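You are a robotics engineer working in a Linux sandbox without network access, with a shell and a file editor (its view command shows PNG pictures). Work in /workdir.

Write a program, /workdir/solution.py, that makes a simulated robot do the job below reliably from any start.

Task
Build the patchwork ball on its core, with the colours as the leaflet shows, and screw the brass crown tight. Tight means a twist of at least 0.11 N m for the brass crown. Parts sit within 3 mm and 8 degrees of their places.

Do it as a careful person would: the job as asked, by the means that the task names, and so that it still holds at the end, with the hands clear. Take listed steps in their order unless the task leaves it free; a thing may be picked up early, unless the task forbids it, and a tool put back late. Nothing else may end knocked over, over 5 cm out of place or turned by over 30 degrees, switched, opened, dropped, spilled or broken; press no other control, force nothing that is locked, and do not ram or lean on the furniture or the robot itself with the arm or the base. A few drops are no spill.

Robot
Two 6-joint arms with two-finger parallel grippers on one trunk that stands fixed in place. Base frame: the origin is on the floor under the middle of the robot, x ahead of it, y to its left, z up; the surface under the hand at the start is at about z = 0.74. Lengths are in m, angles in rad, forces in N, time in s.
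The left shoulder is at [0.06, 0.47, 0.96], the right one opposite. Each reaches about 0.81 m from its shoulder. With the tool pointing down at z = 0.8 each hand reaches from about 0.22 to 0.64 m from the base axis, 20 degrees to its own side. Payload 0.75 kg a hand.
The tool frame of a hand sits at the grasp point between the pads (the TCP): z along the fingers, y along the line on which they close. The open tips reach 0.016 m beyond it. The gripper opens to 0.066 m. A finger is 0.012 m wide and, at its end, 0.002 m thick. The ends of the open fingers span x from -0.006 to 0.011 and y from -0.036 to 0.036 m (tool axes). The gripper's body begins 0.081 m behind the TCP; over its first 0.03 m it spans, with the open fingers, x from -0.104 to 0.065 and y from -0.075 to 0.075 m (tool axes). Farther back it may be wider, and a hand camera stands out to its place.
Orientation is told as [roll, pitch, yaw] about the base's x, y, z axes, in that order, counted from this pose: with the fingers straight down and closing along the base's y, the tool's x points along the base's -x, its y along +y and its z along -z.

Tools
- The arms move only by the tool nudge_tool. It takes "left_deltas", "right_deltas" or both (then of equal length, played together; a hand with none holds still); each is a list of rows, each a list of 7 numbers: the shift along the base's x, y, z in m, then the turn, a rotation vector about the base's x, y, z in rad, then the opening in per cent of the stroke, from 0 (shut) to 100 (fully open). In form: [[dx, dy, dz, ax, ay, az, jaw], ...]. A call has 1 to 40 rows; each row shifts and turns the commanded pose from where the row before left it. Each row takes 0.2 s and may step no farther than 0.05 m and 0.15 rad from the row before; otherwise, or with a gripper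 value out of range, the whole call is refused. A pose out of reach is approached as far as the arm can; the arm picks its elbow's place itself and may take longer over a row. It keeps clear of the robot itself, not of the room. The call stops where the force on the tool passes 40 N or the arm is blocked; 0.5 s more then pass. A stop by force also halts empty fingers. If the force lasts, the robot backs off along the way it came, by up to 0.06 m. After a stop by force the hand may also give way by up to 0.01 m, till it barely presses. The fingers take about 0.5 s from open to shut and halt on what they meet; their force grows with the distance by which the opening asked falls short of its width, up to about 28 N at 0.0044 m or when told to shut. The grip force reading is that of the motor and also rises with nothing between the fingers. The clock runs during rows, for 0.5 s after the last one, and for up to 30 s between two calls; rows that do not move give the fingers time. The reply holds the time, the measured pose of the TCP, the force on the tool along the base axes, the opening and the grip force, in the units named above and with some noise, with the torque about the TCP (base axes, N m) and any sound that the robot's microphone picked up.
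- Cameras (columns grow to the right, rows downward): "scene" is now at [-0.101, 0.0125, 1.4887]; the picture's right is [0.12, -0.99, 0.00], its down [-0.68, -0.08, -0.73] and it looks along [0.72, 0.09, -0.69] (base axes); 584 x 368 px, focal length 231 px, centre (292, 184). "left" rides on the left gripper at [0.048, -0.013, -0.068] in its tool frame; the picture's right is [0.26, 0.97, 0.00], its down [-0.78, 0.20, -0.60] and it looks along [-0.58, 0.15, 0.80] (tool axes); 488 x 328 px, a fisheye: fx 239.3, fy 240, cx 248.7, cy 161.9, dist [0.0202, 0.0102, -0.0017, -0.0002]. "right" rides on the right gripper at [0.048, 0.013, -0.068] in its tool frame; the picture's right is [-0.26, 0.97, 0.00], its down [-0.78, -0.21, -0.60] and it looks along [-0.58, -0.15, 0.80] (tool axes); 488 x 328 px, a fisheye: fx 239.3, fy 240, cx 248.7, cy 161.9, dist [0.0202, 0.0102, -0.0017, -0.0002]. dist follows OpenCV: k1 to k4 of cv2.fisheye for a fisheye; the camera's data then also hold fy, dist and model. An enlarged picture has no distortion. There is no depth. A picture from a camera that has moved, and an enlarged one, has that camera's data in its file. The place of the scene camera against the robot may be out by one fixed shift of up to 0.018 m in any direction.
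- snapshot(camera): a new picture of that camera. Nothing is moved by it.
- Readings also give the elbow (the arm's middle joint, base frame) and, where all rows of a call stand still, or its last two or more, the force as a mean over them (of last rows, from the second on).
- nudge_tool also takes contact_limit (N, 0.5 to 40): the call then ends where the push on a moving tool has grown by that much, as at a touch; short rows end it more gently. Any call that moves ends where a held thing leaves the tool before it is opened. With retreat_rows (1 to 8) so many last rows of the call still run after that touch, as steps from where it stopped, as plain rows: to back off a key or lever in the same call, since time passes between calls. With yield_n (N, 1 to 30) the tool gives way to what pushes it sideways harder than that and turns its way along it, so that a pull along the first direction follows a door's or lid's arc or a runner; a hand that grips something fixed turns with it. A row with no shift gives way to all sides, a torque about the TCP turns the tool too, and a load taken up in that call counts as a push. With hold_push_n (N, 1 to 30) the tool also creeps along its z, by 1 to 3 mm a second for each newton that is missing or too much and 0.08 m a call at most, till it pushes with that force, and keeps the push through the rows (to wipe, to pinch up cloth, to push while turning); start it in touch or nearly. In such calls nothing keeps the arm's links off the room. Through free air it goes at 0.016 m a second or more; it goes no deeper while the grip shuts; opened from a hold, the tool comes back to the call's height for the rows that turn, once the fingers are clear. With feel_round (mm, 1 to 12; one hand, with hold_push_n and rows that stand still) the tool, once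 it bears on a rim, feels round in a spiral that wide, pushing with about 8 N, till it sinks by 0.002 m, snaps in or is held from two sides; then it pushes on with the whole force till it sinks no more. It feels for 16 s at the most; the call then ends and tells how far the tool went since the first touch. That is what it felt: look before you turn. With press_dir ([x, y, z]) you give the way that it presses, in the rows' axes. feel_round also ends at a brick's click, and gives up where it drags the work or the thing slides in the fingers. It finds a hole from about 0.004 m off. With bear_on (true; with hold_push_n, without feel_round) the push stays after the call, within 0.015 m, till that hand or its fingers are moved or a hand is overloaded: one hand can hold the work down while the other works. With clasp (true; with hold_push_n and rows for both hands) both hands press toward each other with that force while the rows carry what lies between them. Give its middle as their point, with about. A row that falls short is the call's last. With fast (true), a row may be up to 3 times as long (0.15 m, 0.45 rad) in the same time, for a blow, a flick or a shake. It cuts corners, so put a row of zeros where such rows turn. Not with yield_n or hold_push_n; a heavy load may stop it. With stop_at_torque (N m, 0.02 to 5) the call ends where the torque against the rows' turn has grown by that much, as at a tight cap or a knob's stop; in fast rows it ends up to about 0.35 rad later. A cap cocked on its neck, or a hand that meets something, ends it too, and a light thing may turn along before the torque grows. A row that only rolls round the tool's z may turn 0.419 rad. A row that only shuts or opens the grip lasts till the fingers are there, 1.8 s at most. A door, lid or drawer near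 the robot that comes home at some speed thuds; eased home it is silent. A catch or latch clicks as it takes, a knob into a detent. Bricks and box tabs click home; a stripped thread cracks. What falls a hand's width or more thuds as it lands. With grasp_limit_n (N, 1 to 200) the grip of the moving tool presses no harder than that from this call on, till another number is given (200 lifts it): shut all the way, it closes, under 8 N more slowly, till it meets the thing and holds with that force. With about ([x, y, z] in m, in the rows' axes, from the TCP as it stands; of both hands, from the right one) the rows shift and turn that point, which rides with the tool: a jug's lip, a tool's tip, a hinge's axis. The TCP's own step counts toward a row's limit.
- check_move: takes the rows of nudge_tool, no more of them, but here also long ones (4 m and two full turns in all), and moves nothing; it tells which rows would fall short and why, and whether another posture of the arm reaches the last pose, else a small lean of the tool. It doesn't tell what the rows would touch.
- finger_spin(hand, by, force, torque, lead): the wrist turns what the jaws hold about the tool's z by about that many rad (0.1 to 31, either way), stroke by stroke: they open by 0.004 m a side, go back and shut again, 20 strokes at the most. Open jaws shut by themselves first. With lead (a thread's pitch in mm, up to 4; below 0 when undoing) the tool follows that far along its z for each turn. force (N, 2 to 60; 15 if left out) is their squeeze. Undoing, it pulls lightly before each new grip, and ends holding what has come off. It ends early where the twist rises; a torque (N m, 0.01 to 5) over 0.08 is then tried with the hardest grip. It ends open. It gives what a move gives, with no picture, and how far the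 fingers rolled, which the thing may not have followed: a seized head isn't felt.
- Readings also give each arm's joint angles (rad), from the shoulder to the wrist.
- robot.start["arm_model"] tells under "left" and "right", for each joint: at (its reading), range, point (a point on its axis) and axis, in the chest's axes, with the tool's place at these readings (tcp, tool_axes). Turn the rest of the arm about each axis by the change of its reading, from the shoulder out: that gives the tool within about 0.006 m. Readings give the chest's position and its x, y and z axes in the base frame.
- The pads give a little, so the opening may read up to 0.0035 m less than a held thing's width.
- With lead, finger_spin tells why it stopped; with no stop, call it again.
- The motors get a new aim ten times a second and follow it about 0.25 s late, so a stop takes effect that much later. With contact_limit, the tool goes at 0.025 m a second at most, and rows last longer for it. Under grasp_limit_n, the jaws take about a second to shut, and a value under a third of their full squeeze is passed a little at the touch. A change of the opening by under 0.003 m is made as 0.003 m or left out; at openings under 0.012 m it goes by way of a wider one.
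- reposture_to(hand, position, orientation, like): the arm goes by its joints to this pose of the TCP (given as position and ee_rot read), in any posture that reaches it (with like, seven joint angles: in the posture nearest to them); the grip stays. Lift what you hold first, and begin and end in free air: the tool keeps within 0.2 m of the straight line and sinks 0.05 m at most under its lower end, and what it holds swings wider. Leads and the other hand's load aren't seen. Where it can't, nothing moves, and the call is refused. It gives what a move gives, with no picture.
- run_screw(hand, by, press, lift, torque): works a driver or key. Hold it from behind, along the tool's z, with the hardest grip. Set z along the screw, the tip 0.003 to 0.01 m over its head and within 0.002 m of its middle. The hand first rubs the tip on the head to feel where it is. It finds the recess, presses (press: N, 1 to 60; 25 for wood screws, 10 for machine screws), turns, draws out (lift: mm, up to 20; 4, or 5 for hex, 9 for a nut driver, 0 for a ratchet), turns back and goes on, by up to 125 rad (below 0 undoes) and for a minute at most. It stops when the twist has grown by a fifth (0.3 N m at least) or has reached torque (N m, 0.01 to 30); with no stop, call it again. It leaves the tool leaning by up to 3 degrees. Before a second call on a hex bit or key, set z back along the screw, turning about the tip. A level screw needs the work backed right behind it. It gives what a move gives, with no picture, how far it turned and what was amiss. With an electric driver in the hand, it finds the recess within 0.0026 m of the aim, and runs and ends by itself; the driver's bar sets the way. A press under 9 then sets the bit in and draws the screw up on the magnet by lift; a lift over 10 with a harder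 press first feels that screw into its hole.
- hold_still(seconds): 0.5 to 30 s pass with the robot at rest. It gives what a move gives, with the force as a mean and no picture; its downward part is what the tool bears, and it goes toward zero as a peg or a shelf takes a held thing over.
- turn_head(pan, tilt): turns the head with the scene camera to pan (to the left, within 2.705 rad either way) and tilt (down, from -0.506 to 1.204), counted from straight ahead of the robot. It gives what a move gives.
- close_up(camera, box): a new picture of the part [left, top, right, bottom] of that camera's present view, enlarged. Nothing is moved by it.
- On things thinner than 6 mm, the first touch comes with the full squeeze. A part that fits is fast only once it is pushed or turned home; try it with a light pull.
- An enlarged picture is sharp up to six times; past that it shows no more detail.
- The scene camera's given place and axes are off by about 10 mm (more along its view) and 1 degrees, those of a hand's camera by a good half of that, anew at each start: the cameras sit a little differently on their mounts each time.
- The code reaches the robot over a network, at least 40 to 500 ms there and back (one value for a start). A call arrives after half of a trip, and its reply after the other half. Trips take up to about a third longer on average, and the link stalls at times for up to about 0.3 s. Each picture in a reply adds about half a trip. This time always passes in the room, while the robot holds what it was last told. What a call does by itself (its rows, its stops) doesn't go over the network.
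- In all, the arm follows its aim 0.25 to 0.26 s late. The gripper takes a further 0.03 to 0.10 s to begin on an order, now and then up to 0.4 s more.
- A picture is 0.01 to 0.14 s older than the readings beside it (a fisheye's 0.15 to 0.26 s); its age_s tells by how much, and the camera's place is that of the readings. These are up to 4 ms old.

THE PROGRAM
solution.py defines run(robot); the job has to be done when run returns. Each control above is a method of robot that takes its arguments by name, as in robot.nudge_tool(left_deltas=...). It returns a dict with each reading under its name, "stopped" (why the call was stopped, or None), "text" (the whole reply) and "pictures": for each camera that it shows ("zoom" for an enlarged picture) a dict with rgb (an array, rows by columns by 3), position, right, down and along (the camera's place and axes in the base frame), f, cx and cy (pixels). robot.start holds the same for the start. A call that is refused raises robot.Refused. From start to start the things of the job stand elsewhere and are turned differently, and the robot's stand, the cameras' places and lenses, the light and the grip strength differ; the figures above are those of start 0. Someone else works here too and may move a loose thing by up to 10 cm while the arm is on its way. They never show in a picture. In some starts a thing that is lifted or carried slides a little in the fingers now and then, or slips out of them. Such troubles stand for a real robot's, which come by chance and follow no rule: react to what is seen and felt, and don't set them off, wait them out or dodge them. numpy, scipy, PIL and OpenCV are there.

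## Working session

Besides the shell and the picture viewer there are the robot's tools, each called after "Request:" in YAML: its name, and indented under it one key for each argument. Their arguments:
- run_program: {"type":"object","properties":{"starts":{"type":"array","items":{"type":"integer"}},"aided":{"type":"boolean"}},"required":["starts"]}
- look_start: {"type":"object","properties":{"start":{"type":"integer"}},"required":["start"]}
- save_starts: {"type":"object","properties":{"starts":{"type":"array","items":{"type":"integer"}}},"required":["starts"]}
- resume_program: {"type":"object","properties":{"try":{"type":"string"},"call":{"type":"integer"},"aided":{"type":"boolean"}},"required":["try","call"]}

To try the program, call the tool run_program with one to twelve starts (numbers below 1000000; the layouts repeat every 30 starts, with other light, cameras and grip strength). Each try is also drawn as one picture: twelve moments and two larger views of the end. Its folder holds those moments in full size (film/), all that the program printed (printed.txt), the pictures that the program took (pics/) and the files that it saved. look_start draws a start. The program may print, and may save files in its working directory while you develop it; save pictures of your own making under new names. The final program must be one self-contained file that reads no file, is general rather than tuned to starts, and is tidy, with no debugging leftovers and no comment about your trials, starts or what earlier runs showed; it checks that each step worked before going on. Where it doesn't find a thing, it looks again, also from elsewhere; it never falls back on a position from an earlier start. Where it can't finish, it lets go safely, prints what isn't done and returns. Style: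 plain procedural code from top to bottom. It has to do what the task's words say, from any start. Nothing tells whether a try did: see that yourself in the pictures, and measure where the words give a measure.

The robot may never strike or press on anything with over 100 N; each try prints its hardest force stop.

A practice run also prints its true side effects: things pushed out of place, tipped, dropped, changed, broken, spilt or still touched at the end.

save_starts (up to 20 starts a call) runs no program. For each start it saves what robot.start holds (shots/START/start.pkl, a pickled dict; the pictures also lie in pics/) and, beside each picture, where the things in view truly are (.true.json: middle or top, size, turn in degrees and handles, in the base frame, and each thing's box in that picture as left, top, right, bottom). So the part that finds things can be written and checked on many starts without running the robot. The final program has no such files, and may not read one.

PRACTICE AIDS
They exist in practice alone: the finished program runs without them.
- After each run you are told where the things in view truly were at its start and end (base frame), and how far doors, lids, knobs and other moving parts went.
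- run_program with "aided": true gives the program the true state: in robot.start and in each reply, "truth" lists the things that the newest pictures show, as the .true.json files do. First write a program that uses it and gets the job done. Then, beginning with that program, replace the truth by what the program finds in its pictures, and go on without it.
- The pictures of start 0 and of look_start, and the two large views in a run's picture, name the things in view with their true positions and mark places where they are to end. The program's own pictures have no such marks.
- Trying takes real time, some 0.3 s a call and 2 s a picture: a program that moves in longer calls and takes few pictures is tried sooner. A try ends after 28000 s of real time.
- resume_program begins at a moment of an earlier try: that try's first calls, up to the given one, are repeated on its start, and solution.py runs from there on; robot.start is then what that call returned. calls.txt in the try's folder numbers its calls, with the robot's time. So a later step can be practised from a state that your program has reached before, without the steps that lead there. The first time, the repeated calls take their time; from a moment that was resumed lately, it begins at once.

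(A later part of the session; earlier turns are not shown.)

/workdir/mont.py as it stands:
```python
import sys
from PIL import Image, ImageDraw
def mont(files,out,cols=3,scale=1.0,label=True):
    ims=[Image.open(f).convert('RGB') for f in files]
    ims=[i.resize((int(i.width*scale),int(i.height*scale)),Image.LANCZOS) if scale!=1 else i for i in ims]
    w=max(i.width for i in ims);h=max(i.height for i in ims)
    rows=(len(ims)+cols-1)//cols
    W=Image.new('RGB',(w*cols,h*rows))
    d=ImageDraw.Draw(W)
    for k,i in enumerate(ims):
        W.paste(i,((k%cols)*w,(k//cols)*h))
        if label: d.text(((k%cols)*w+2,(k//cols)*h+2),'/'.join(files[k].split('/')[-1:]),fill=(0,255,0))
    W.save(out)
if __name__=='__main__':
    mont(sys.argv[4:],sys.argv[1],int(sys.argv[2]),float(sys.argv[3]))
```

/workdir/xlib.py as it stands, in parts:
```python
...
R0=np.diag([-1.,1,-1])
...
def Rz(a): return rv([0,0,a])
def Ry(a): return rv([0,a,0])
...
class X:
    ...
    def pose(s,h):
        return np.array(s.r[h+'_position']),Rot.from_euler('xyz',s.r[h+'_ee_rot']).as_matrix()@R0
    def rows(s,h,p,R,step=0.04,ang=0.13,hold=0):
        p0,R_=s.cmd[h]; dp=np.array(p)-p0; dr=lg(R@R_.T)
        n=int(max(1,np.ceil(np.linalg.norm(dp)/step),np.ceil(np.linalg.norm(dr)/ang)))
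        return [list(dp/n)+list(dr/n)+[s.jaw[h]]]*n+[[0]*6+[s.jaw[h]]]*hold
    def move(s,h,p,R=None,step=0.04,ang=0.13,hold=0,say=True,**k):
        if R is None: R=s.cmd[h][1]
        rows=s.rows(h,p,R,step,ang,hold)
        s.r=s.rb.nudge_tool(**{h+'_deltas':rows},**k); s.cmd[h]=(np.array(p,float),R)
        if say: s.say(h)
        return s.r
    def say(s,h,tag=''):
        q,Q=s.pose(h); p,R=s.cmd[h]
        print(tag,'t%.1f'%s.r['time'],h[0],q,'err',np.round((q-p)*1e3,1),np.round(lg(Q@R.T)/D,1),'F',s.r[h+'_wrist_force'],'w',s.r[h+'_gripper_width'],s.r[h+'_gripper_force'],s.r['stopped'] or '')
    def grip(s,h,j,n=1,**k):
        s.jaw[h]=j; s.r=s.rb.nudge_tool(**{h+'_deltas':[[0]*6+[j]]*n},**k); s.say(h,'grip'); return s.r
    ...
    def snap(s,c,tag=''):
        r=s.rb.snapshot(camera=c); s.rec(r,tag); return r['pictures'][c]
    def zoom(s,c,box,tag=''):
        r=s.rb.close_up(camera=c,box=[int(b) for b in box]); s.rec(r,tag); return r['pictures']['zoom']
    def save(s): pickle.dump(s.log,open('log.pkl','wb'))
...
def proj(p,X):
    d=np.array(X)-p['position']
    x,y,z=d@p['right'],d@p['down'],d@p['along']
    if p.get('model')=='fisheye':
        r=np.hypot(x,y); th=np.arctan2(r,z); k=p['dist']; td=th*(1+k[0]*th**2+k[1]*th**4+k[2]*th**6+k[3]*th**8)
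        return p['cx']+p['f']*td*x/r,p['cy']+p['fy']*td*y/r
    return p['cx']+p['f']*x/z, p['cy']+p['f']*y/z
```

View /workdir/pics/a.png

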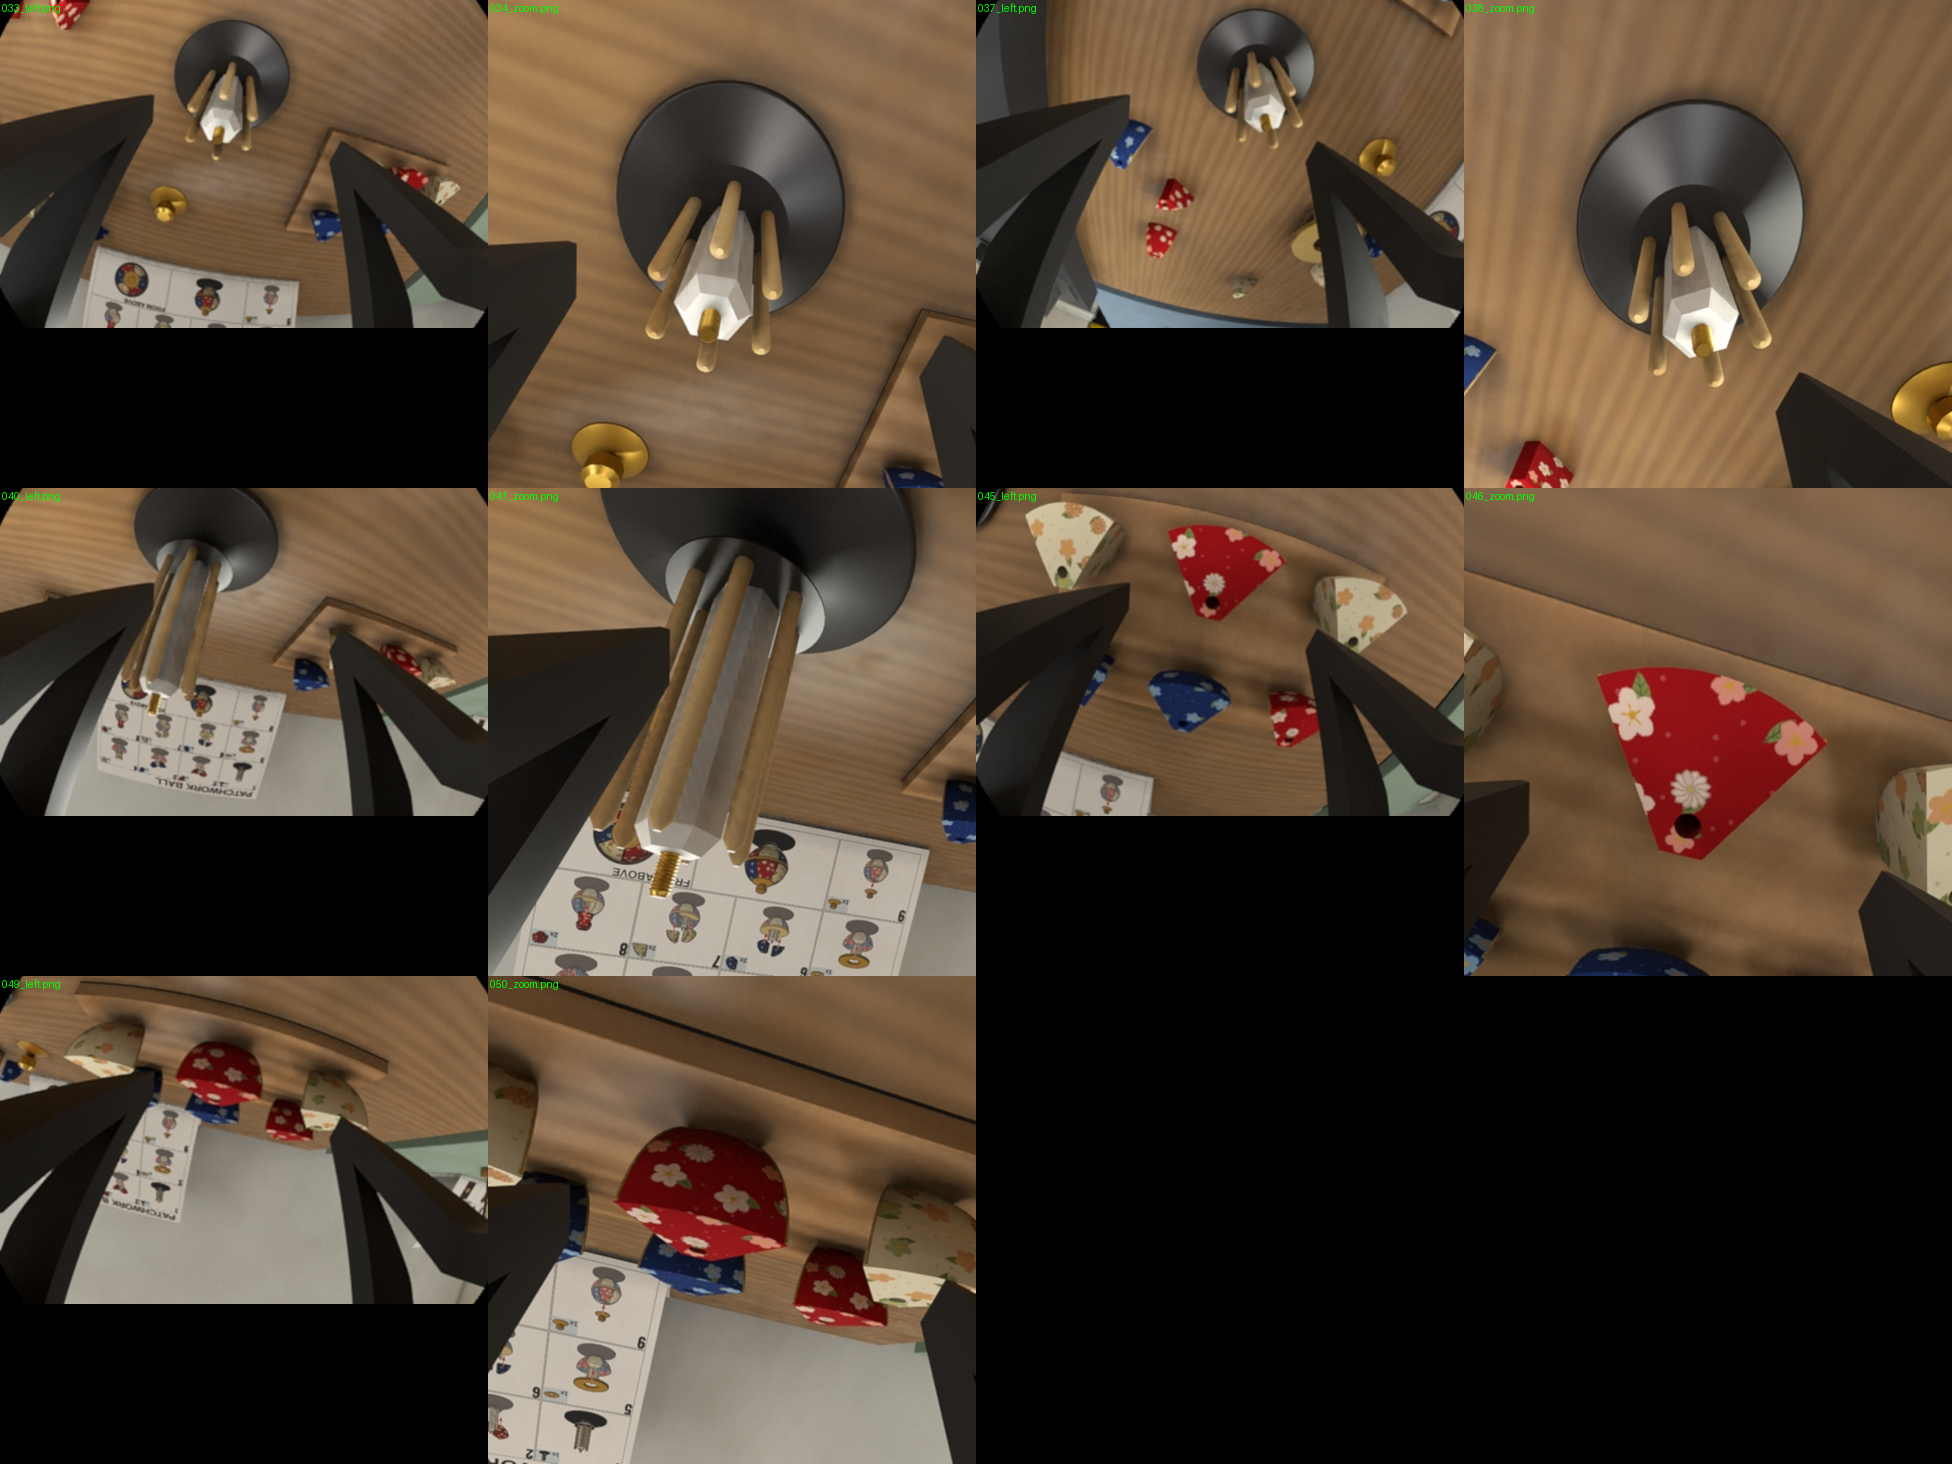

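```bash
cd /workdir; cat > solution.py <<'EOF'
import sys; sys.path.insert(0,'/workdir')
from xlib import *
def run(robot):
    x=X(robot)
    def shot(h,T,half,tag):
        p=x.snap(h,'full '+tag); u,v=proj(p,T); u=np.clip(u,half,488-half); v=np.clip(v,half,328-half)
        x.zoom(h,[u-half,v-half,u+half,v+half],tag)
    def view(h,T,yaw,pitch,dist,half,tag):
        R=Rz(yaw*D)@Ry(-pitch*D)@R0
        sg=-1 if h=='left' else 1
        cam=np.array([0.048,0.013*sg,-0.068]); d=np.array([-0.42,-0.12*sg,0.9]); d/=np.linalg.norm(d)
        P=np.array(T)-R@(cam+d*dist)
        x.move(h,P,R,hold=1); shot(h,T,half,tag)
    x.move('left',[0.3,0.3,1.0],R0)
    x.move('right',[0.3,-0.3,0.95],R0)
    S=[0.341,-0.255,0.761]
    for yaw,pitch in [(0,0),(0,45),(45,45),(90,45),(135,20),(-60,20),(90,-20)]:
        view('right',S,yaw,pitch,0.15,65,'seg')
    x.move('right',[0.4,-0.3,0.95],R0)
    view('right',[0.595,-0.151,0.768],30,10,0.22,90,'ring')
    view('right',[0.595,-0.151,0.768],30,45,0.20,100,'ring')
    view('right',[0.599,-0.004,0.756],40,40,0.25,45,'crown')
    x.move('right',[0.3,-0.3,1.0],R0)
    x.move('left',[0.3,0.15,0.97],R0)
    for yaw,pitch in [(-45,0),(-45,-20),(-45,30),(-90,30),(-45,55)]:
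        view('left',[0.408,0.047,0.82],yaw,pitch,0.2,90,'core')
        shot('left',[0.408,0.047,0.865],45,'coretop')
    x.move('left',[0.3,0.2,0.97],R0)
    view('left',[0.457,0.287,0.78],0,-20,0.12,80,'low')
    x.move('left',[0.3,0.3,1.0],Ry(-90*D)@R0)
    for j in (100,60,30,0):
        x.grip('left',j); x.snap('left','fing'); x.zoom('left',[130,20,370,260],'fing')
    x.grip('left',70)
    p=x.snap('scene'); u,v=proj(p,[0.27,0.3,1.0]); x.zoom('scene',[u-60,v-40,u+60,v+40],'fing')
    x.move('left',[0.3,0.3,1.0],Ry(-90*D)@Rz(90*D)@R0)
    x.zoom('scene',[u-60,v-40,u+60,v+40],'fing')
    x.save()
EOF
```

```text
(no output)
```

Request:
run_program:
  starts: [10]
  aided: true

```text
start 10: the program ran to its end; ended at 74 s after 82 calls; force stops 0; side effects: none; picture: runs/005_start10/film.png
truly, at the start (base frame, m): ball core stand middle [0.408, 0.047, 0.81], turned 4.0 degrees; red ball segment middle [0.457, 0.287, 0.773], turned -179.0 degrees; blue ball segment middle [0.549, 0.209, 0.773], turned -179.0 degrees; cream ball segment middle [0.456, 0.367, 0.773], turned -179.0 degrees; red ball segment middle [0.546, 0.369, 0.773], turned -179.0 degrees; blue ball segment middle [0.547, 0.289, 0.773], turned -179.0 degrees; cream ball segment middle [0.459, 0.207, 0.773], turned -179.0 degrees; blue ball segment middle [0.708, -0.146, 0.761], turned 18.0 degrees; cream ball segment middle [0.524, -0.361, 0.761], turned -33.0 degrees; red ball segment middle [0.341, -0.255, 0.761], turned 86.0 degrees; blue ball segment middle [0.286, -0.073, 0.761], turned 93.0 degrees; cream ball segment middle [0.664, -0.263, 0.761], turned -174.0 degrees; red ball segment middle [0.352, -0.147, 0.761], turned -71.0 degrees; gold braid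 ring middle [0.595, -0.151, 0.768], turned -95.0 degrees; brass crown middle [0.599, -0.004, 0.756], turned 56.0 degrees; ring rest middle [0.595, -0.151, 0.752], turned -95.0 degrees
truly, at the end (base frame, m): ball core stand middle [0.408, 0.047, 0.81], turned 4.0 degrees; red ball segment middle [0.457, 0.287, 0.773], turned -179.0 degrees; blue ball segment middle [0.549, 0.209, 0.773], turned -179.0 degrees; cream ball segment middle [0.456, 0.367, 0.773], turned -179.0 degrees; red ball segment middle [0.546, 0.369, 0.773], turned -179.0 degrees; blue ball segment middle [0.547, 0.289, 0.773], turned -179.0 degrees; cream ball segment middle [0.459, 0.207, 0.773], turned -179.0 degrees; blue ball segment middle [0.708, -0.146, 0.761], turned 18.0 degrees; cream ball segment middle [0.524, -0.361, 0.761], turned -33.0 degrees; red ball segment middle [0.262, -0.248, 0.761], turned 112.0 degrees; blue ball segment middle [0.286, -0.073, 0.761], turned 93.0 degrees; cream ball segment middle [0.664, -0.263, 0.761], turned -174.0 degrees; red ball segment middle [0.352, -0.147, 0.761], turned -71.0 degrees; gold braid ring middle [0.595, -0.151, 0.768], turned -95.0 degrees; brass crown middle [0.599, -0.004, 0.756], turned 56.0 degrees; ring rest middle [0.595, -0.151, 0.752], turned -95.0 degrees
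 15.6  -6.8] [ 22.9  -8.9 -83.6] F [-2.4, -1.3, -5.7] w 0.066 0.1 
 t17.5 r [ 0.2971 -0.2688  0.8127] err [-29.7 -48.3  -6.1] [-12.9 -23.  109.3] F [-1.3, -0.6, -4.4] w 0.066 0.3 
 t19.5 r [ 0.2977 -0.2675  0.8134] err [-38.3 -21.3 -15.6] [ 54.7 -29.6 -31.6] F [0.1, -2.8, -2.2] w 0.066 0.1 
 t23.8 r [ 0.3611 -0.317   0.9357] err [-38.9 -17.  -14.3] [-18.4 -55.4 -38. ] F [-4.1, -5.9, 0.5] w 0.066 0.0 
 t25.8 r [ 0.4898 -0.1906  0.87  ] err [-41.1 -18.1 -18.2] [ 17.7 -53.  -41.8] F [-5.8, -6.4, 2.8] w 0.066 0.0 
 t28.0 r [ 0.4839 -0.1985  0.8477] err [-15.   -4.7  26. ] [ 24.4 -27.2 -42.1] F [3.2, 1.4, 2.7] w 0.066 0.1 
 t30.5 r [ 0.4587 -0.0921  0.8594] err [-18.7  -8.2  19.8] [ 25.6 -25.  -42.2] F [-4.0, -8.1, 3.9] w 0.066 0.1 
 t34.0 r [ 0.2831 -0.3029  1.0217] err [-16.9  -2.9  21.7] [-25.  -36.7 -34. ] F [-0.2, 0.6, -3.4] w 0.066 0.0 
 t35.6 l [0.2969 0.1551 0.9712] err [-3.1  5.1  1.2] [ 0.1 -0.  -0.3] F [-5.1, 6.7, -1.9] w 0.066 0.1 
 t38.0 l [0.3708 0.0673 0.9308] err [-4.   2.6 -1.1] [ 0.1  1.  -0.1] F [-9.1, 10.8, -2.0] w 0.066 0.1 
 t41.1 l [0.39   0.0483 0.9329] err [-13.4  12.2  -4.6] [-4.9 -4.3 -0.2] F [-6.4, 7.5, 0.2] w 0.066 0.0 
 t45.5 l [0.3283 0.116  0.8926] err [-10.3  15.2  -6.3] [-4.4 -4.2 -0.2] F [7.0, -7.5, -2.1] w 0.066 0.0 
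 t49.6 l [0.3801 0.1481 0.8965] err [-16.9  14.   -2.4] [-7.1  2.  -0.7] F [-8.3, 3.5, 0.0] w 0.066 0.1 
 t53.4 l [0.3267 0.1359 0.8671] err [ 5.9 17.3 12.4] [ -0.9  -2.  -10.8] F [1.7, -0.7, 3.6] w 0.066 0.0 
 t57.1 l [0.3099 0.1832 0.9197] err [  9.9 -16.8 -50.3] [-14.7 -24.2 -26.5] F [-1.4, -0.8, -5.9] w 0.066 0.1 
 t58.1 l [0.3172 0.1868 0.9179] err [-151.2  -98.8   99.5] [-18.7 -44.7 -25.6] F [-9.8, 1.5, -0.7] w 0.066 0.0 
 t62.4 l [0.1813 0.1929 1.0757] err [-118.7 -107.1   75.7] [ 26.4 -26.7 -15.6] F [0.4, -1.9, 3.6] w 0.066 0.1 
grip t63.4 l [0.1811 0.1927 1.076 ] err [-118.9 -107.3   76. ] [ 26.5 -26.8 -15.6] F [0.7, -1.6, 2.4] w 0.066 0.0 
grip t65.4 l [0.181  0.1928 1.0759] err [-119.  -107.2   75.9] [ 26.9 -26.9 -15.5] F [-0.2, -1.8, 0.9] w 0.0399 0.1 
grip t67.5 l [0.1809 0.1928 1.0754] err [-119.1 -107.2   75.4] [ 27.  -27.  -15.4] F [1.3, 1.6, 4.0] w 0.0201 0.1 
grip t69.5 l [0.1803 0.1924 1.0757] err [-119.7 -107.6   75.7] [ 27.1 -27.3 -15.7] F [-1.3, -3.0, 1.6] w 0.0 20.7 
grip t72.0 l [0.181  0.1935 1.0749] err [-119.  -106.5   74.9] [ 27.3 -27.  -15.4] F [1.6, 0.9, 1.0] w 0.0465 0.1 
 t73.9 l [0.1804 0.193  1.0758] err [-119.6 -107.    75.8] [113.8 -35.9   9.8] F [-0.9, 2.1, 2.3] w 0.0465 0.0
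```

```bash
cd /workdir; head -9 runs/005_start10/printed.txt; python3 -c "
import pickle
L=pickle.load(open('runs/005_start10/log.pkl','rb'))
for tag,r in L[:16:2]: print(tag,r['time'],r['right_joint angles'],[(t['centre'],t['yaw']) for t in r['truth'] if 'red' in t['name'] and t['centre'][1]<-0.2])
for tag,r in L[20:44:4]: print(tag,r['time'],r['left_joint angles'])
"; P=runs/005_start10/pics; python3 mont.py pics/a.png 6 0.66 $(ls $P/*zoom.png | grep -v 000_)
```

```text
 t1.7 l [0.3002 0.2994 1.0039] err [ 0.2 -0.6  3.9] [-0.1  0.  -0.1] F [5.7, -4.7, 1.7] w 0.066 0.1 
 t3.7 r [ 0.3002 -0.2975  0.9555] err [0.2 2.5 5.5] [ 0.2 -0.  -0.3] F [5.2, 4.7, 1.6] w 0.066 0.0 
 t5.5 r [ 0.3219 -0.2547  0.8337] err [-4.1 -4.7  5.8] [ 0.1  0.1 -0.3] F [-5.2, -5.9, 2.2] w 0.066 0.0 
 t8.8 r [ 0.286  -0.2489  0.8087] err [ 2.9  1.1 11. ] [ 1.  -0.5  0.2] F [3.2, 3.0, 3.4] w 0.066 0.1 
 t11.4 r [ 0.2907 -0.2761  0.8061] err [-5.8 16.3  8.4] [  0.1  -0.1 -14.7] F [2.2, 4.8, -7.5] w 0.066 0.0 
 t13.3 r [ 0.2918 -0.2768  0.8071] err [-44.2  36.1   9.4] [ -0.8  -0.2 -56.9] F [0.8, 4.2, -8.0] w 0.066 0.0 
 t15.6 r [ 0.2972 -0.2691  0.812 ] err [-66.4  15.6  -6.8] [ 22.9  -8.9 -83.6] F [-2.4, -1.3, -5.7] w 0.066 0.1 
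 t17.5 r [ 0.2971 -0.2688  0.8127] err [-29.7 -48.3  -6.1] [-12.9 -23.  109.3] F [-1.3, -0.6, -4.4] w 0.066 0.3 
 t19.5 r [ 0.2977 -0.2675  0.8134] err [-38.3 -21.3 -15.6] [ 54.7 -29.6 -31.6] F [0.1, -2.8, -2.2] w 0.066 0.1 Traceback (most recent call last):
  File "<string>", line 4, in <module>
    for tag,r in L[:16:2]: print(tag,r['time'],r['right_joint angles'],[(t['centre'],t['yaw']) for t in r['truth'] if 'red' in t['name'] and t['centre'][1]<-0.2])
                                     ~^^^^^^^^
KeyError: 'time'
```

View /workdir/pics/a.png

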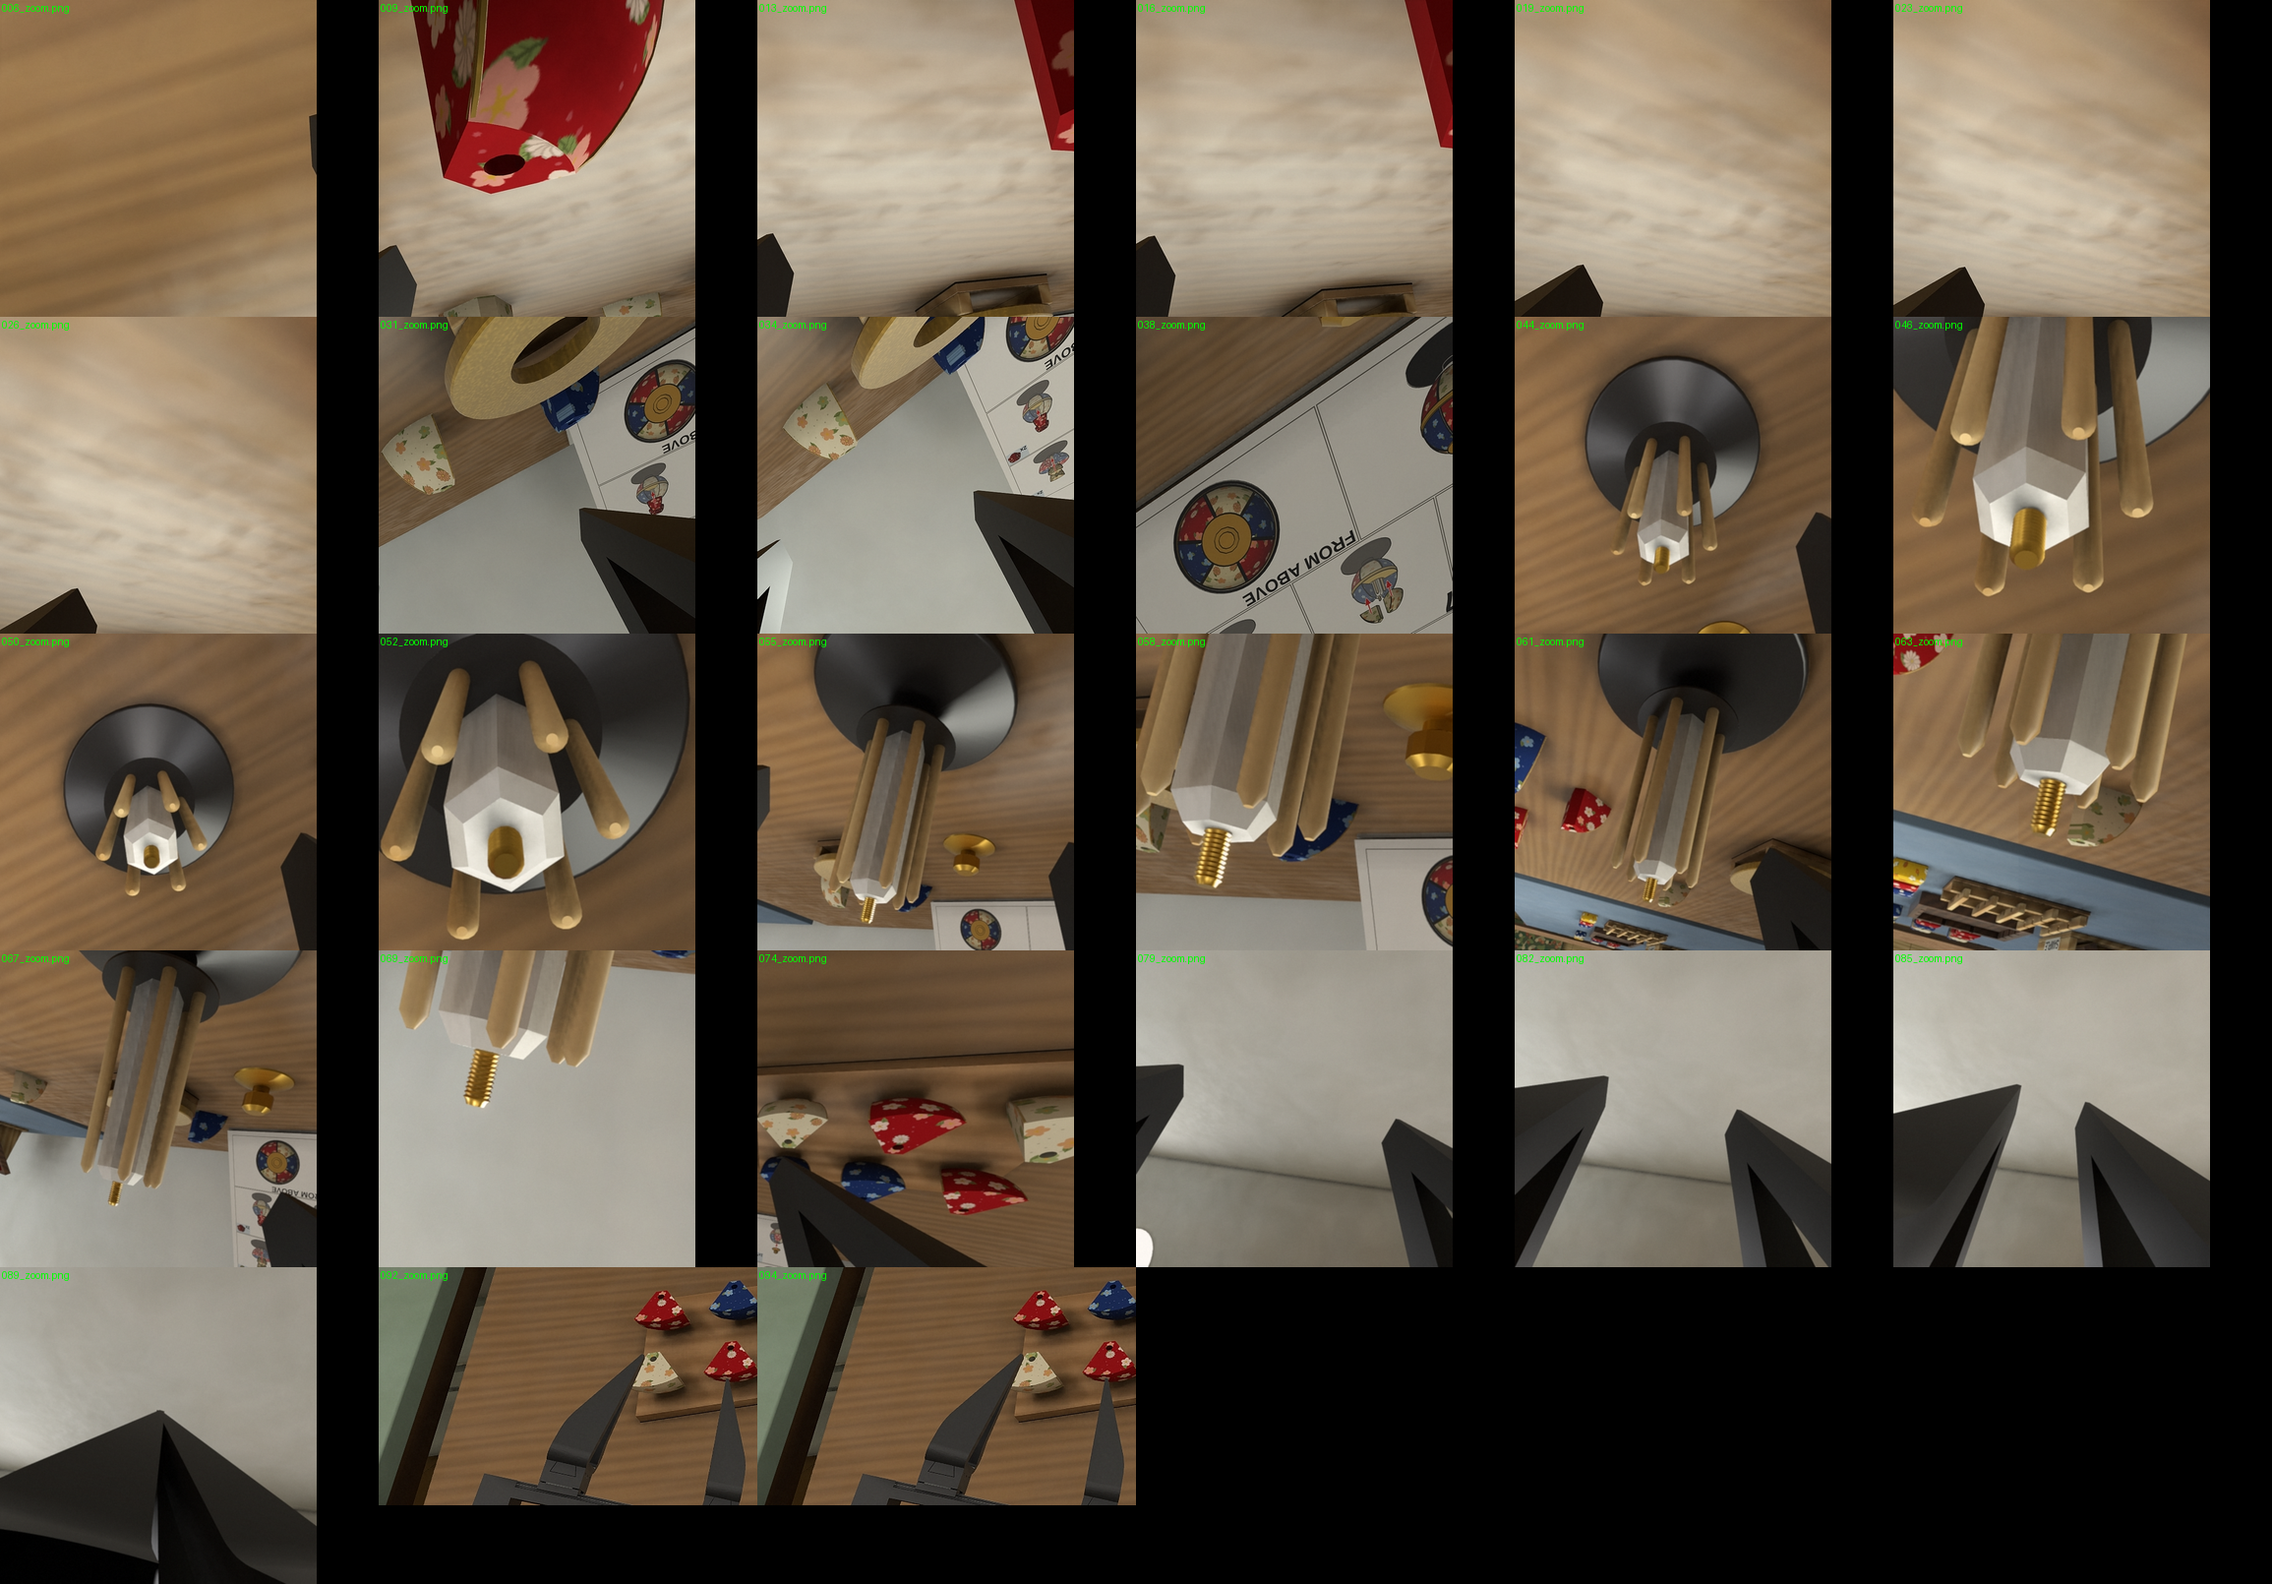

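```bash
cd /workdir; python3 -c "
import pickle,numpy as np
np.set_printoptions(precision=4,suppress=True,linewidth=160)
L=pickle.load(open('runs/005_start10/log.pkl','rb'))
print(L[0][1].keys(),L[1][1].keys())
from scipy.spatial.transform import Rotation as Rot
for s in (0,1,2,7):
  st=pickle.load(open(f'shots/{s}/start.pkl','rb'))
  print(st['chest position'],st['chest axes'],st['head pan, tilt'],st['pictures']['scene']['position'],st['pictures']['scene']['f'],st['pictures']['left']['f'],st['pictures']['right']['f'])
  for h in ('left','right'):
    m=st['arm_model'][h]
    P=np.array(m['point']);A=np.array(m['axis']);q=np.array(m['at']);T=np.array(m['tcp']);R=np.array(m['tool_axes']).T
    for j in range(6,-1,-1):
        if j==2: continue
        Q=Rot.from_rotvec(-A[j]*q[j]).as_matrix()
        T=P[j]+Q@(T-P[j]);R=Q@R
        for k in range(j+1,7): P[k]=P[j]+Q@(P[k]-P[j]);A[k]=Q@A[k]
    if s<2: print(h,'\n',np.c_[P,A],T,'\n',R)
    else: print(P[[1,3,5]].ravel(),T)
"
cat > solution.py <<'EOF'
import sys; sys.path.insert(0,'/workdir')
from xlib import *
def run(robot):
    x=X(robot)
    x.move('left',[0.3,0.3,1.0],R0)
    x.move('right',[0.3,-0.3,0.95],R0)
    def chk(h,p,R):
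        r=robot.check_move(**{h+'_deltas':x.rows(h,p,R)}); print('CHECK',p,r.keys(),r['text'][:900])
    chk('right',[0.29,-0.3,0.8],Rz(45*D)@Ry(-45*D)@R0)
    chk('right',[0.7,-0.3,0.8],R0)
    chk('right',[0.18,-0.1,0.8],R0)
    chk('right',[0.35,-0.3,0.9],R0)
    r=x.move('right',[0.7,-0.3,0.95],R0); print(r['text']); print([k for k in r])
    x.move('right',[0.7,-0.3,0.95],R0)
    x.move('right',[0.6,-0.3,0.95],R0)
    x.move('right',[0.4,-0.3,0.95],R0)
    x.cmd['right']=x.pose('right')
    r=x.move('right',[0.4,-0.47,0.70],R0,contact_limit=5); print(r['text'])
    x.cmd['right']=x.pose('right')
    x.move('right',x.cmd['right'][0])
    x.move('right',x.cmd['right'][0]+[0,0,0.05])
    x.move('right',x.cmd['right'][0]+[0,0,-0.03])
    r=robot.hold_still(seconds=2); x.r=r; x.say('right')
    r=robot.turn_head(pan=0,tilt=0.9); print(r['pictures'].keys())
EOF
```

```text
dict_keys(['stopped', 'taken', 'truth', 'pictures']) dict_keys(['stopped', '3.41 times; it has an f, cx and cy of its own', 'truth', 'pictures'])
[0.0, -0.0001, 0.96] [[1.0, 0.0, 0.0], [0.0, 1.0, 0.0], [0.0, 0.0, 1.0]] [0.119, 0.756] [-0.101   0.0125  1.4887] 231.0 239.3 239.3
left 
 [[ 0.06    0.47   -0.048   0.      0.     -1.    ]
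 [ 0.06    0.47    0.     -0.      1.0001  0.    ]
 [ 0.06    0.47    0.      0.      0.      0.    ]
 [ 0.1195  0.47    0.3    -0.      1.0001 -0.    ]
 [ 0.1195  0.47    0.5     0.0001  0.     -1.    ]
 [ 0.1195  0.47    0.6    -0.      1.      0.    ]
 [ 0.1195  0.47    0.7047  0.0001  0.     -1.    ]] [0.1193 0.47   0.7996] 
 [[ 1.      0.0008 -0.0009]
 [-0.0008  1.     -0.    ]
 [ 0.0009 -0.      1.    ]]
right 
 [[ 0.06   -0.47   -0.0481  0.      0.      1.    ]
 [ 0.06   -0.47    0.     -0.0001  1.      0.    ]
 [ 0.06   -0.47    0.      0.      0.      0.    ]
 [ 0.1196 -0.47    0.3    -0.0001  1.      0.    ]
 [ 0.1196 -0.47    0.5     0.0001  0.      1.    ]
 [ 0.1196 -0.47    0.6    -0.      1.      0.    ]
 [ 0.1197 -0.47    0.7048  0.0001 -0.0001  1.    ]] [ 0.1196 -0.4701  0.7998] 
 [[ 1.     -0.0008 -0.0007]
 [ 0.0009  1.     -0.0001]
 [ 0.0007  0.      1.    ]]
[0.0001, 0.0, 0.96] [[1.0, -0.0004, 0.0], [0.0004, 1.0, 0.0], [0.0, 0.0, 1.0]] [0.0, 0.784] [-0.1022  0.      1.4858] 295.2 239.3 239.3
left 
 [[ 0.06    0.47   -0.048   0.      0.     -1.    ]
 [ 0.06    0.47    0.     -0.0001  1.      0.    ]
 [ 0.06    0.47    0.      0.      0.      0.    ]
 [ 0.1195  0.47    0.3    -0.0001  1.     -0.    ]
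 [ 0.1196  0.4699  0.5    -0.0001  0.0001 -1.    ]
 [ 0.1196  0.47    0.6    -0.0002  1.      0.    ]
 [ 0.1196  0.47    0.7047 -0.0001  0.0001 -1.    ]] [0.1196 0.47   0.7998] 
 [[ 1.      0.0006 -0.0006]
 [-0.0006  1.     -0.0001]
 [ 0.0006  0.0001  1.    ]]
right 
 [[ 0.06   -0.47   -0.0481  0.      0.      1.    ]
 [ 0.06   -0.47    0.      0.0001  1.      0.    ]
 [ 0.06   -0.47    0.      0.      0.      0.    ]
 [ 0.1196 -0.47    0.3001  0.0001  1.      0.    ]
 [ 0.1195 -0.47    0.5    -0.     -0.      1.    ]
 [ 0.1196 -0.47    0.6001  0.      1.      0.0001]
 [ 0.1196 -0.47    0.7049 -0.     -0.0001  1.    ]] [ 0.1195 -0.47    0.7998] 
 [[ 1.     -0.0006 -0.0008]
 [ 0.0007  1.     -0.0001]
 [ 0.0008  0.0001  1.    ]]
[0.0001, -0.0001, 0.96] [[1.0, -0.0004, 0.0], [0.0004, 1.0, 0.0], [0.0, 0.0, 1.0]] [-0.108, 0.705] [-0.0977 -0.0119  1.4942] 272.7 239.3 239.3
[ 0.06    0.47   -0.      0.1196  0.47    0.3     0.1196  0.47    0.5999] [0.1196 0.47   0.7997]
[ 0.06   -0.47    0.      0.1196 -0.47    0.3     0.1195 -0.47    0.6   ] [ 0.1195 -0.47    0.7997]
[0.0002, 0.0001, 0.9599] [[1.0, -0.0004, 0.0], [0.0004, 1.0, 0.0], [0.0, 0.0, 1.0]] [-0.005, 0.799] [-0.1032 -0.0005  1.4842] 223.8 239.3 239.3
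[0.06   0.47   0.     0.1195 0.47   0.2999 0.1195 0.47   0.6   ] [0.1195 0.4699 0.7998]
[ 0.06   -0.47    0.      0.1195 -0.47    0.3     0.1196 -0.47    0.6001] [ 0.1195 -0.47    0.7998]
```

Request:
run_program:
  starts: [10]

```text
start 10: the program ran to its end; ended at 29 s after 16 calls; force stops 0; side effects: none; picture: runs/006_start10/film.png
truly, at the start (base frame, m): ball core stand middle [0.408, 0.047, 0.81], turned 4.0 degrees; red ball segment middle [0.457, 0.287, 0.773], turned -179.0 degrees; blue ball segment middle [0.549, 0.209, 0.773], turned -179.0 degrees; cream ball segment middle [0.456, 0.367, 0.773], turned -179.0 degrees; red ball segment middle [0.546, 0.369, 0.773], turned -179.0 degrees; blue ball segment middle [0.547, 0.289, 0.773], turned -179.0 degrees; cream ball segment middle [0.459, 0.207, 0.773], turned -179.0 degrees; blue ball segment middle [0.708, -0.146, 0.761], turned 18.0 degrees; cream ball segment middle [0.524, -0.361, 0.761], turned -33.0 degrees; red ball segment middle [0.341, -0.255, 0.761], turned 86.0 degrees; blue ball segment middle [0.286, -0.073, 0.761], turned 93.0 degrees; cream ball segment middle [0.664, -0.263, 0.761], turned -174.0 degrees; red ball segment middle [0.352, -0.147, 0.761], turned -71.0 degrees; gold braid ring middle [0.595, -0.151, 0.768], turned -95.0 degrees; brass crown middle [0.599, -0.004, 0.756], turned 56.0 degrees; ring rest middle [0.595, -0.151, 0.752], turned -95.0 degrees
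truly, at the end (base frame, m): ball core stand middle [0.408, 0.047, 0.81], turned 4.0 degrees; red ball segment middle [0.457, 0.287, 0.773], turned -179.0 degrees; blue ball segment middle [0.549, 0.209, 0.773], turned -179.0 degrees; cream ball segment middle [0.456, 0.367, 0.773], turned -179.0 degrees; red ball segment middle [0.546, 0.369, 0.773], turned -179.0 degrees; blue ball segment middle [0.547, 0.289, 0.773], turned -179.0 degrees; cream ball segment middle [0.459, 0.207, 0.773], turned -179.0 degrees; blue ball segment middle [0.708, -0.146, 0.761], turned 18.0 degrees; cream ball segment middle [0.524, -0.361, 0.761], turned -33.0 degrees; red ball segment middle [0.341, -0.255, 0.761], turned 86.0 degrees; blue ball segment middle [0.286, -0.073, 0.761], turned 93.0 degrees; cream ball segment middle [0.664, -0.263, 0.761], turned -174.0 degrees; red ball segment middle [0.352, -0.147, 0.761], turned -71.0 degrees; gold braid ring middle [0.595, -0.151, 0.768], turned -95.0 degrees; brass crown middle [0.599, -0.004, 0.756], turned 56.0 degrees; segment peg board middle [0.516, 0.288, 0.757], turned -89.0 degrees
-0.171, 1.03]
['stopped', 'text', 'time', 'left_position', 'left_ee_rot', 'left_wrist_force', 'left_torque', 'left_gripper_width', 'left_gripper_force', 'left_joint angles', 'left_elbow', 'right_position', 'right_ee_rot', 'right_wrist_force', 'right_torque', 'right_gripper_width', 'right_gripper_force', 'right_joint angles', 'right_elbow', 'right hand out of reach, approached as far as the arm can', "right joints allow a turn about the tool's z of", 'chest position', 'chest axes', 'head pan, tilt', 'pictures']
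 t8.5 r [ 0.6089 -0.2978  0.9394] err [-91.1   2.2 -10.6] [0.5 1.  0.1] F [10.3, 4.7, -2.2] w 0.066 0.0 
 t10.1 r [ 0.5098 -0.3015  0.9441] err [-90.2  -1.5  -5.9] [0.4 1.  0.1] F [14.1, 4.0, 1.4] w 0.066 0.1 
 t11.9 r [ 0.3092 -0.2994  0.9542] err [-90.8   0.6   4.2] [0.6 0.1 0.1] F [6.7, 4.0, 2.3] w 0.066 0.0 
 t21.9 r [ 0.3652 -0.4159  0.7816] err [-34.8  54.1  81.6] [ 0.6  0.4 -0.1] F [1.9, -1.6, -5.3] w 0.066 0.0 stopped in row 6 (right hand): the force on the tool changed by as much as was asked; the commanded pose now lies on the row's line, as far along as the tool got
time: 21.9
left_position: [0.2987, 0.3006, 1.0025]
left_ee_rot: [-0.003, 0.002, -0.002]
left_wrist_force: [2.0, -0.8, 1.2]
left_torque: [0.05, 0.09, 0.0]
left_gripper_width: 0.066
left_gripper_force: 0.0
left_joint angles: [0.614, -0.197, 0.0, 1.983, 0.003, 1.358, 0.611]
left_elbow: [0.0601, 0.4698, 1.2662]
right_position: [0.3652, -0.4159, 0.7816]
right_ee_rot: [0.01, 0.007, -0.002]
right_wrist_force: [1.9, -1.6, -5.3]
right_torque: [-0.01, -0.15, 0.13]
right_gripper_width: 0.066
right_gripper_force: 0.0
right_joint angles: [0.168, 0.293, 0.0, 2.257, 0.021, 0.599, 0.152]
right_elbow: [0.202, -0.4462, 1.2302]
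right joints allow a turn about the tool's z of: [2.793, -3.142]
chest position: [-0.0002, -0.0, 0.9602]
chest axes: [[1.0, 0.0, 0.0], [0.0, 1.0, 0.0], [0.0, 0.0, 1.0]]
head pan, tilt: [-0.171, 1.03]
stopped in row 6 (right hand): the force on the tool changed by as much as was asked; the commanded pose now lies on the row's line, as far along as the tool got
 t23.0 r [ 0.3652 -0.4158  0.7818] err [0.  0.1 0.2] [0. 0. 0.] F [2.8, -0.8, -5.3] w 0.066 0.1 
 t24.1 r [ 0.3629 -0.4158  0.8296] err [-2.3  0.1 -2. ] [ 0.   0.4 -0. ] F [-1.1, -0.5, -4.6] w 0.066 0.1 
 t25.1 r [ 0.3703 -0.4151  0.8089] err [5.1 0.8 7.3] [ 0.2 -1.1  0. ] F [1.7, 1.1, 2.6] w 0.066 0.1 
 t27.9 r [ 0.3703 -0.4148  0.808 ] err [5.1 1.1 6.4] [ 0.2 -1.1  0. ] F [1.7, -0.1, 2.9] w 0.066 0.0 
dict_keys([])
```

```bash
cd /workdir; grep -v -e '^left' -e '^chest' -e '^head' -e 'right_torque' -e right_elbow -e right_gripper $(ls -d runs/* | tail -1)/printed.txt | cut -c1-900
```

```text
 t1.7 l [0.3002 0.2994 1.0039] err [ 0.2 -0.6  3.9] [-0.1  0.  -0.1] F [5.7, -4.7, 1.7] w 0.066 0.1 
 t3.7 r [ 0.3002 -0.2975  0.9555] err [0.2 2.5 5.5] [ 0.2 -0.  -0.3] F [5.2, 4.7, 1.6] w 0.066 0.0 
CHECK [0.29, -0.3, 0.8] dict_keys(['stopped', 'text', 'right hand would fall short', 'pictures']) right hand would fall short: row 7, 8, 9 (row 7: the arm can't take that pose from this posture; short by 0.014 m and 0.105 rad; another posture of the arm reaches the last pose)
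CHECK [0.7, -0.3, 0.8] dict_keys(['stopped', 'text', 'right hand would fall short', 'pictures']) right hand would fall short: row 10, 11 (row 10: joint 2 at its end (1 is at the shoulder); short by 0.025 m and 0.0 rad; no clear posture reaches the last pose from here)
CHECK [0.18, -0.1, 0.8] dict_keys(['stopped', 'text', 'right hand would fall short', 'pictures']) right hand would fall short: row 7 (row 7: the arm would meet the robot's body; short by 0.025 m and 0.0 rad; no clear posture reaches the last pose from here)
CHECK [0.35, -0.3, 0.9] dict_keys(['stopped', 'text', 'every row is in reach', 'pictures']) every row is in reach
 t7.5 r [ 0.6061 -0.2986  0.9434] err [-93.9   1.4  -6.6] [0.3 1.4 0.1] F [-4.3, -0.3, -1.2] w 0.066 0.0 
time: 7.5
right_position: [0.6061, -0.2986, 0.9434]
right_ee_rot: [0.005, 0.024, 0.002]
right_wrist_force: [-4.3, -0.3, -1.2]
right_joint angles: [0.3, 1.018, 0.0, 0.297, 0.014, 1.85, 0.302]
right hand out of reach, approached as far as the arm can: row 8 (row 8: the arm is stretched; short by 0.011 m and 0.0 rad)
right joints allow a turn about the tool's z of: [2.618, -3.316]
 t8.5 r [ 0.6089 -0.2978  0.9394] err [-91.1   2.2 -10.6] [0.5 1.  0.1] F [10.3, 4.7, -2.2] w 0.066 0.0 
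 t10.1 r [ 0.5098 -0.3015  0.9441] err [-90.2  -1.5  -5.9] [0.4 1.  0.1] F [14.1, 4.0, 1.4] w 0.066 0.1 
 t11.9 r [ 0.3092 -0.2994  0.9542] err [-90.8   0.6   4.2] [0.6 0.1 0.1] F [6.7, 4.0, 2.3] w 0.066 0.0 
 t21.9 r [ 0.3652 -0.4159  0.7816] err [-34.8  54.1  81.6] [ 0.6  0.4 -0.1] F [1.9, -1.6, -5.3] w 0.066 0.0 stopped in row 6 (right hand): the force on the tool changed by as much as was asked; the commanded pose now lies on the row's line, as far along as the tool got
time: 21.9
right_position: [0.3652, -0.4159, 0.7816]
right_ee_rot: [0.01, 0.007, -0.002]
right_wrist_force: [1.9, -1.6, -5.3]
right_joint angles: [0.168, 0.293, 0.0, 2.257, 0.021, 0.599, 0.152]
right joints allow a turn about the tool's z of: [2.793, -3.142]
stopped in row 6 (right hand): the force on the tool changed by as much as was asked; the commanded pose now lies on the row's line, as far along as the tool got
 t23.0 r [ 0.3652 -0.4158  0.7818] err [0.  0.1 0.2] [0. 0. 0.] F [2.8, -0.8, -5.3] w 0.066 0.1 
 t24.1 r [ 0.3629 -0.4158  0.8296] err [-2.3  0.1 -2. ] [ 0.   0.4 -0. ] F [-1.1, -0.5, -4.6] w 0.066 0.1 
 t25.1 r [ 0.3703 -0.4151  0.8089] err [5.1 0.8 7.3] [ 0.2 -1.1  0. ] F [1.7, 1.1, 2.6] w 0.066 0.1 
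 t27.9 r [ 0.3703 -0.4148  0.808 ] err [5.1 1.1 6.4] [ 0.2 -1.1  0. ] F [1.7, -0.1, 2.9] w 0.066 0.0 
dict_keys([])
```

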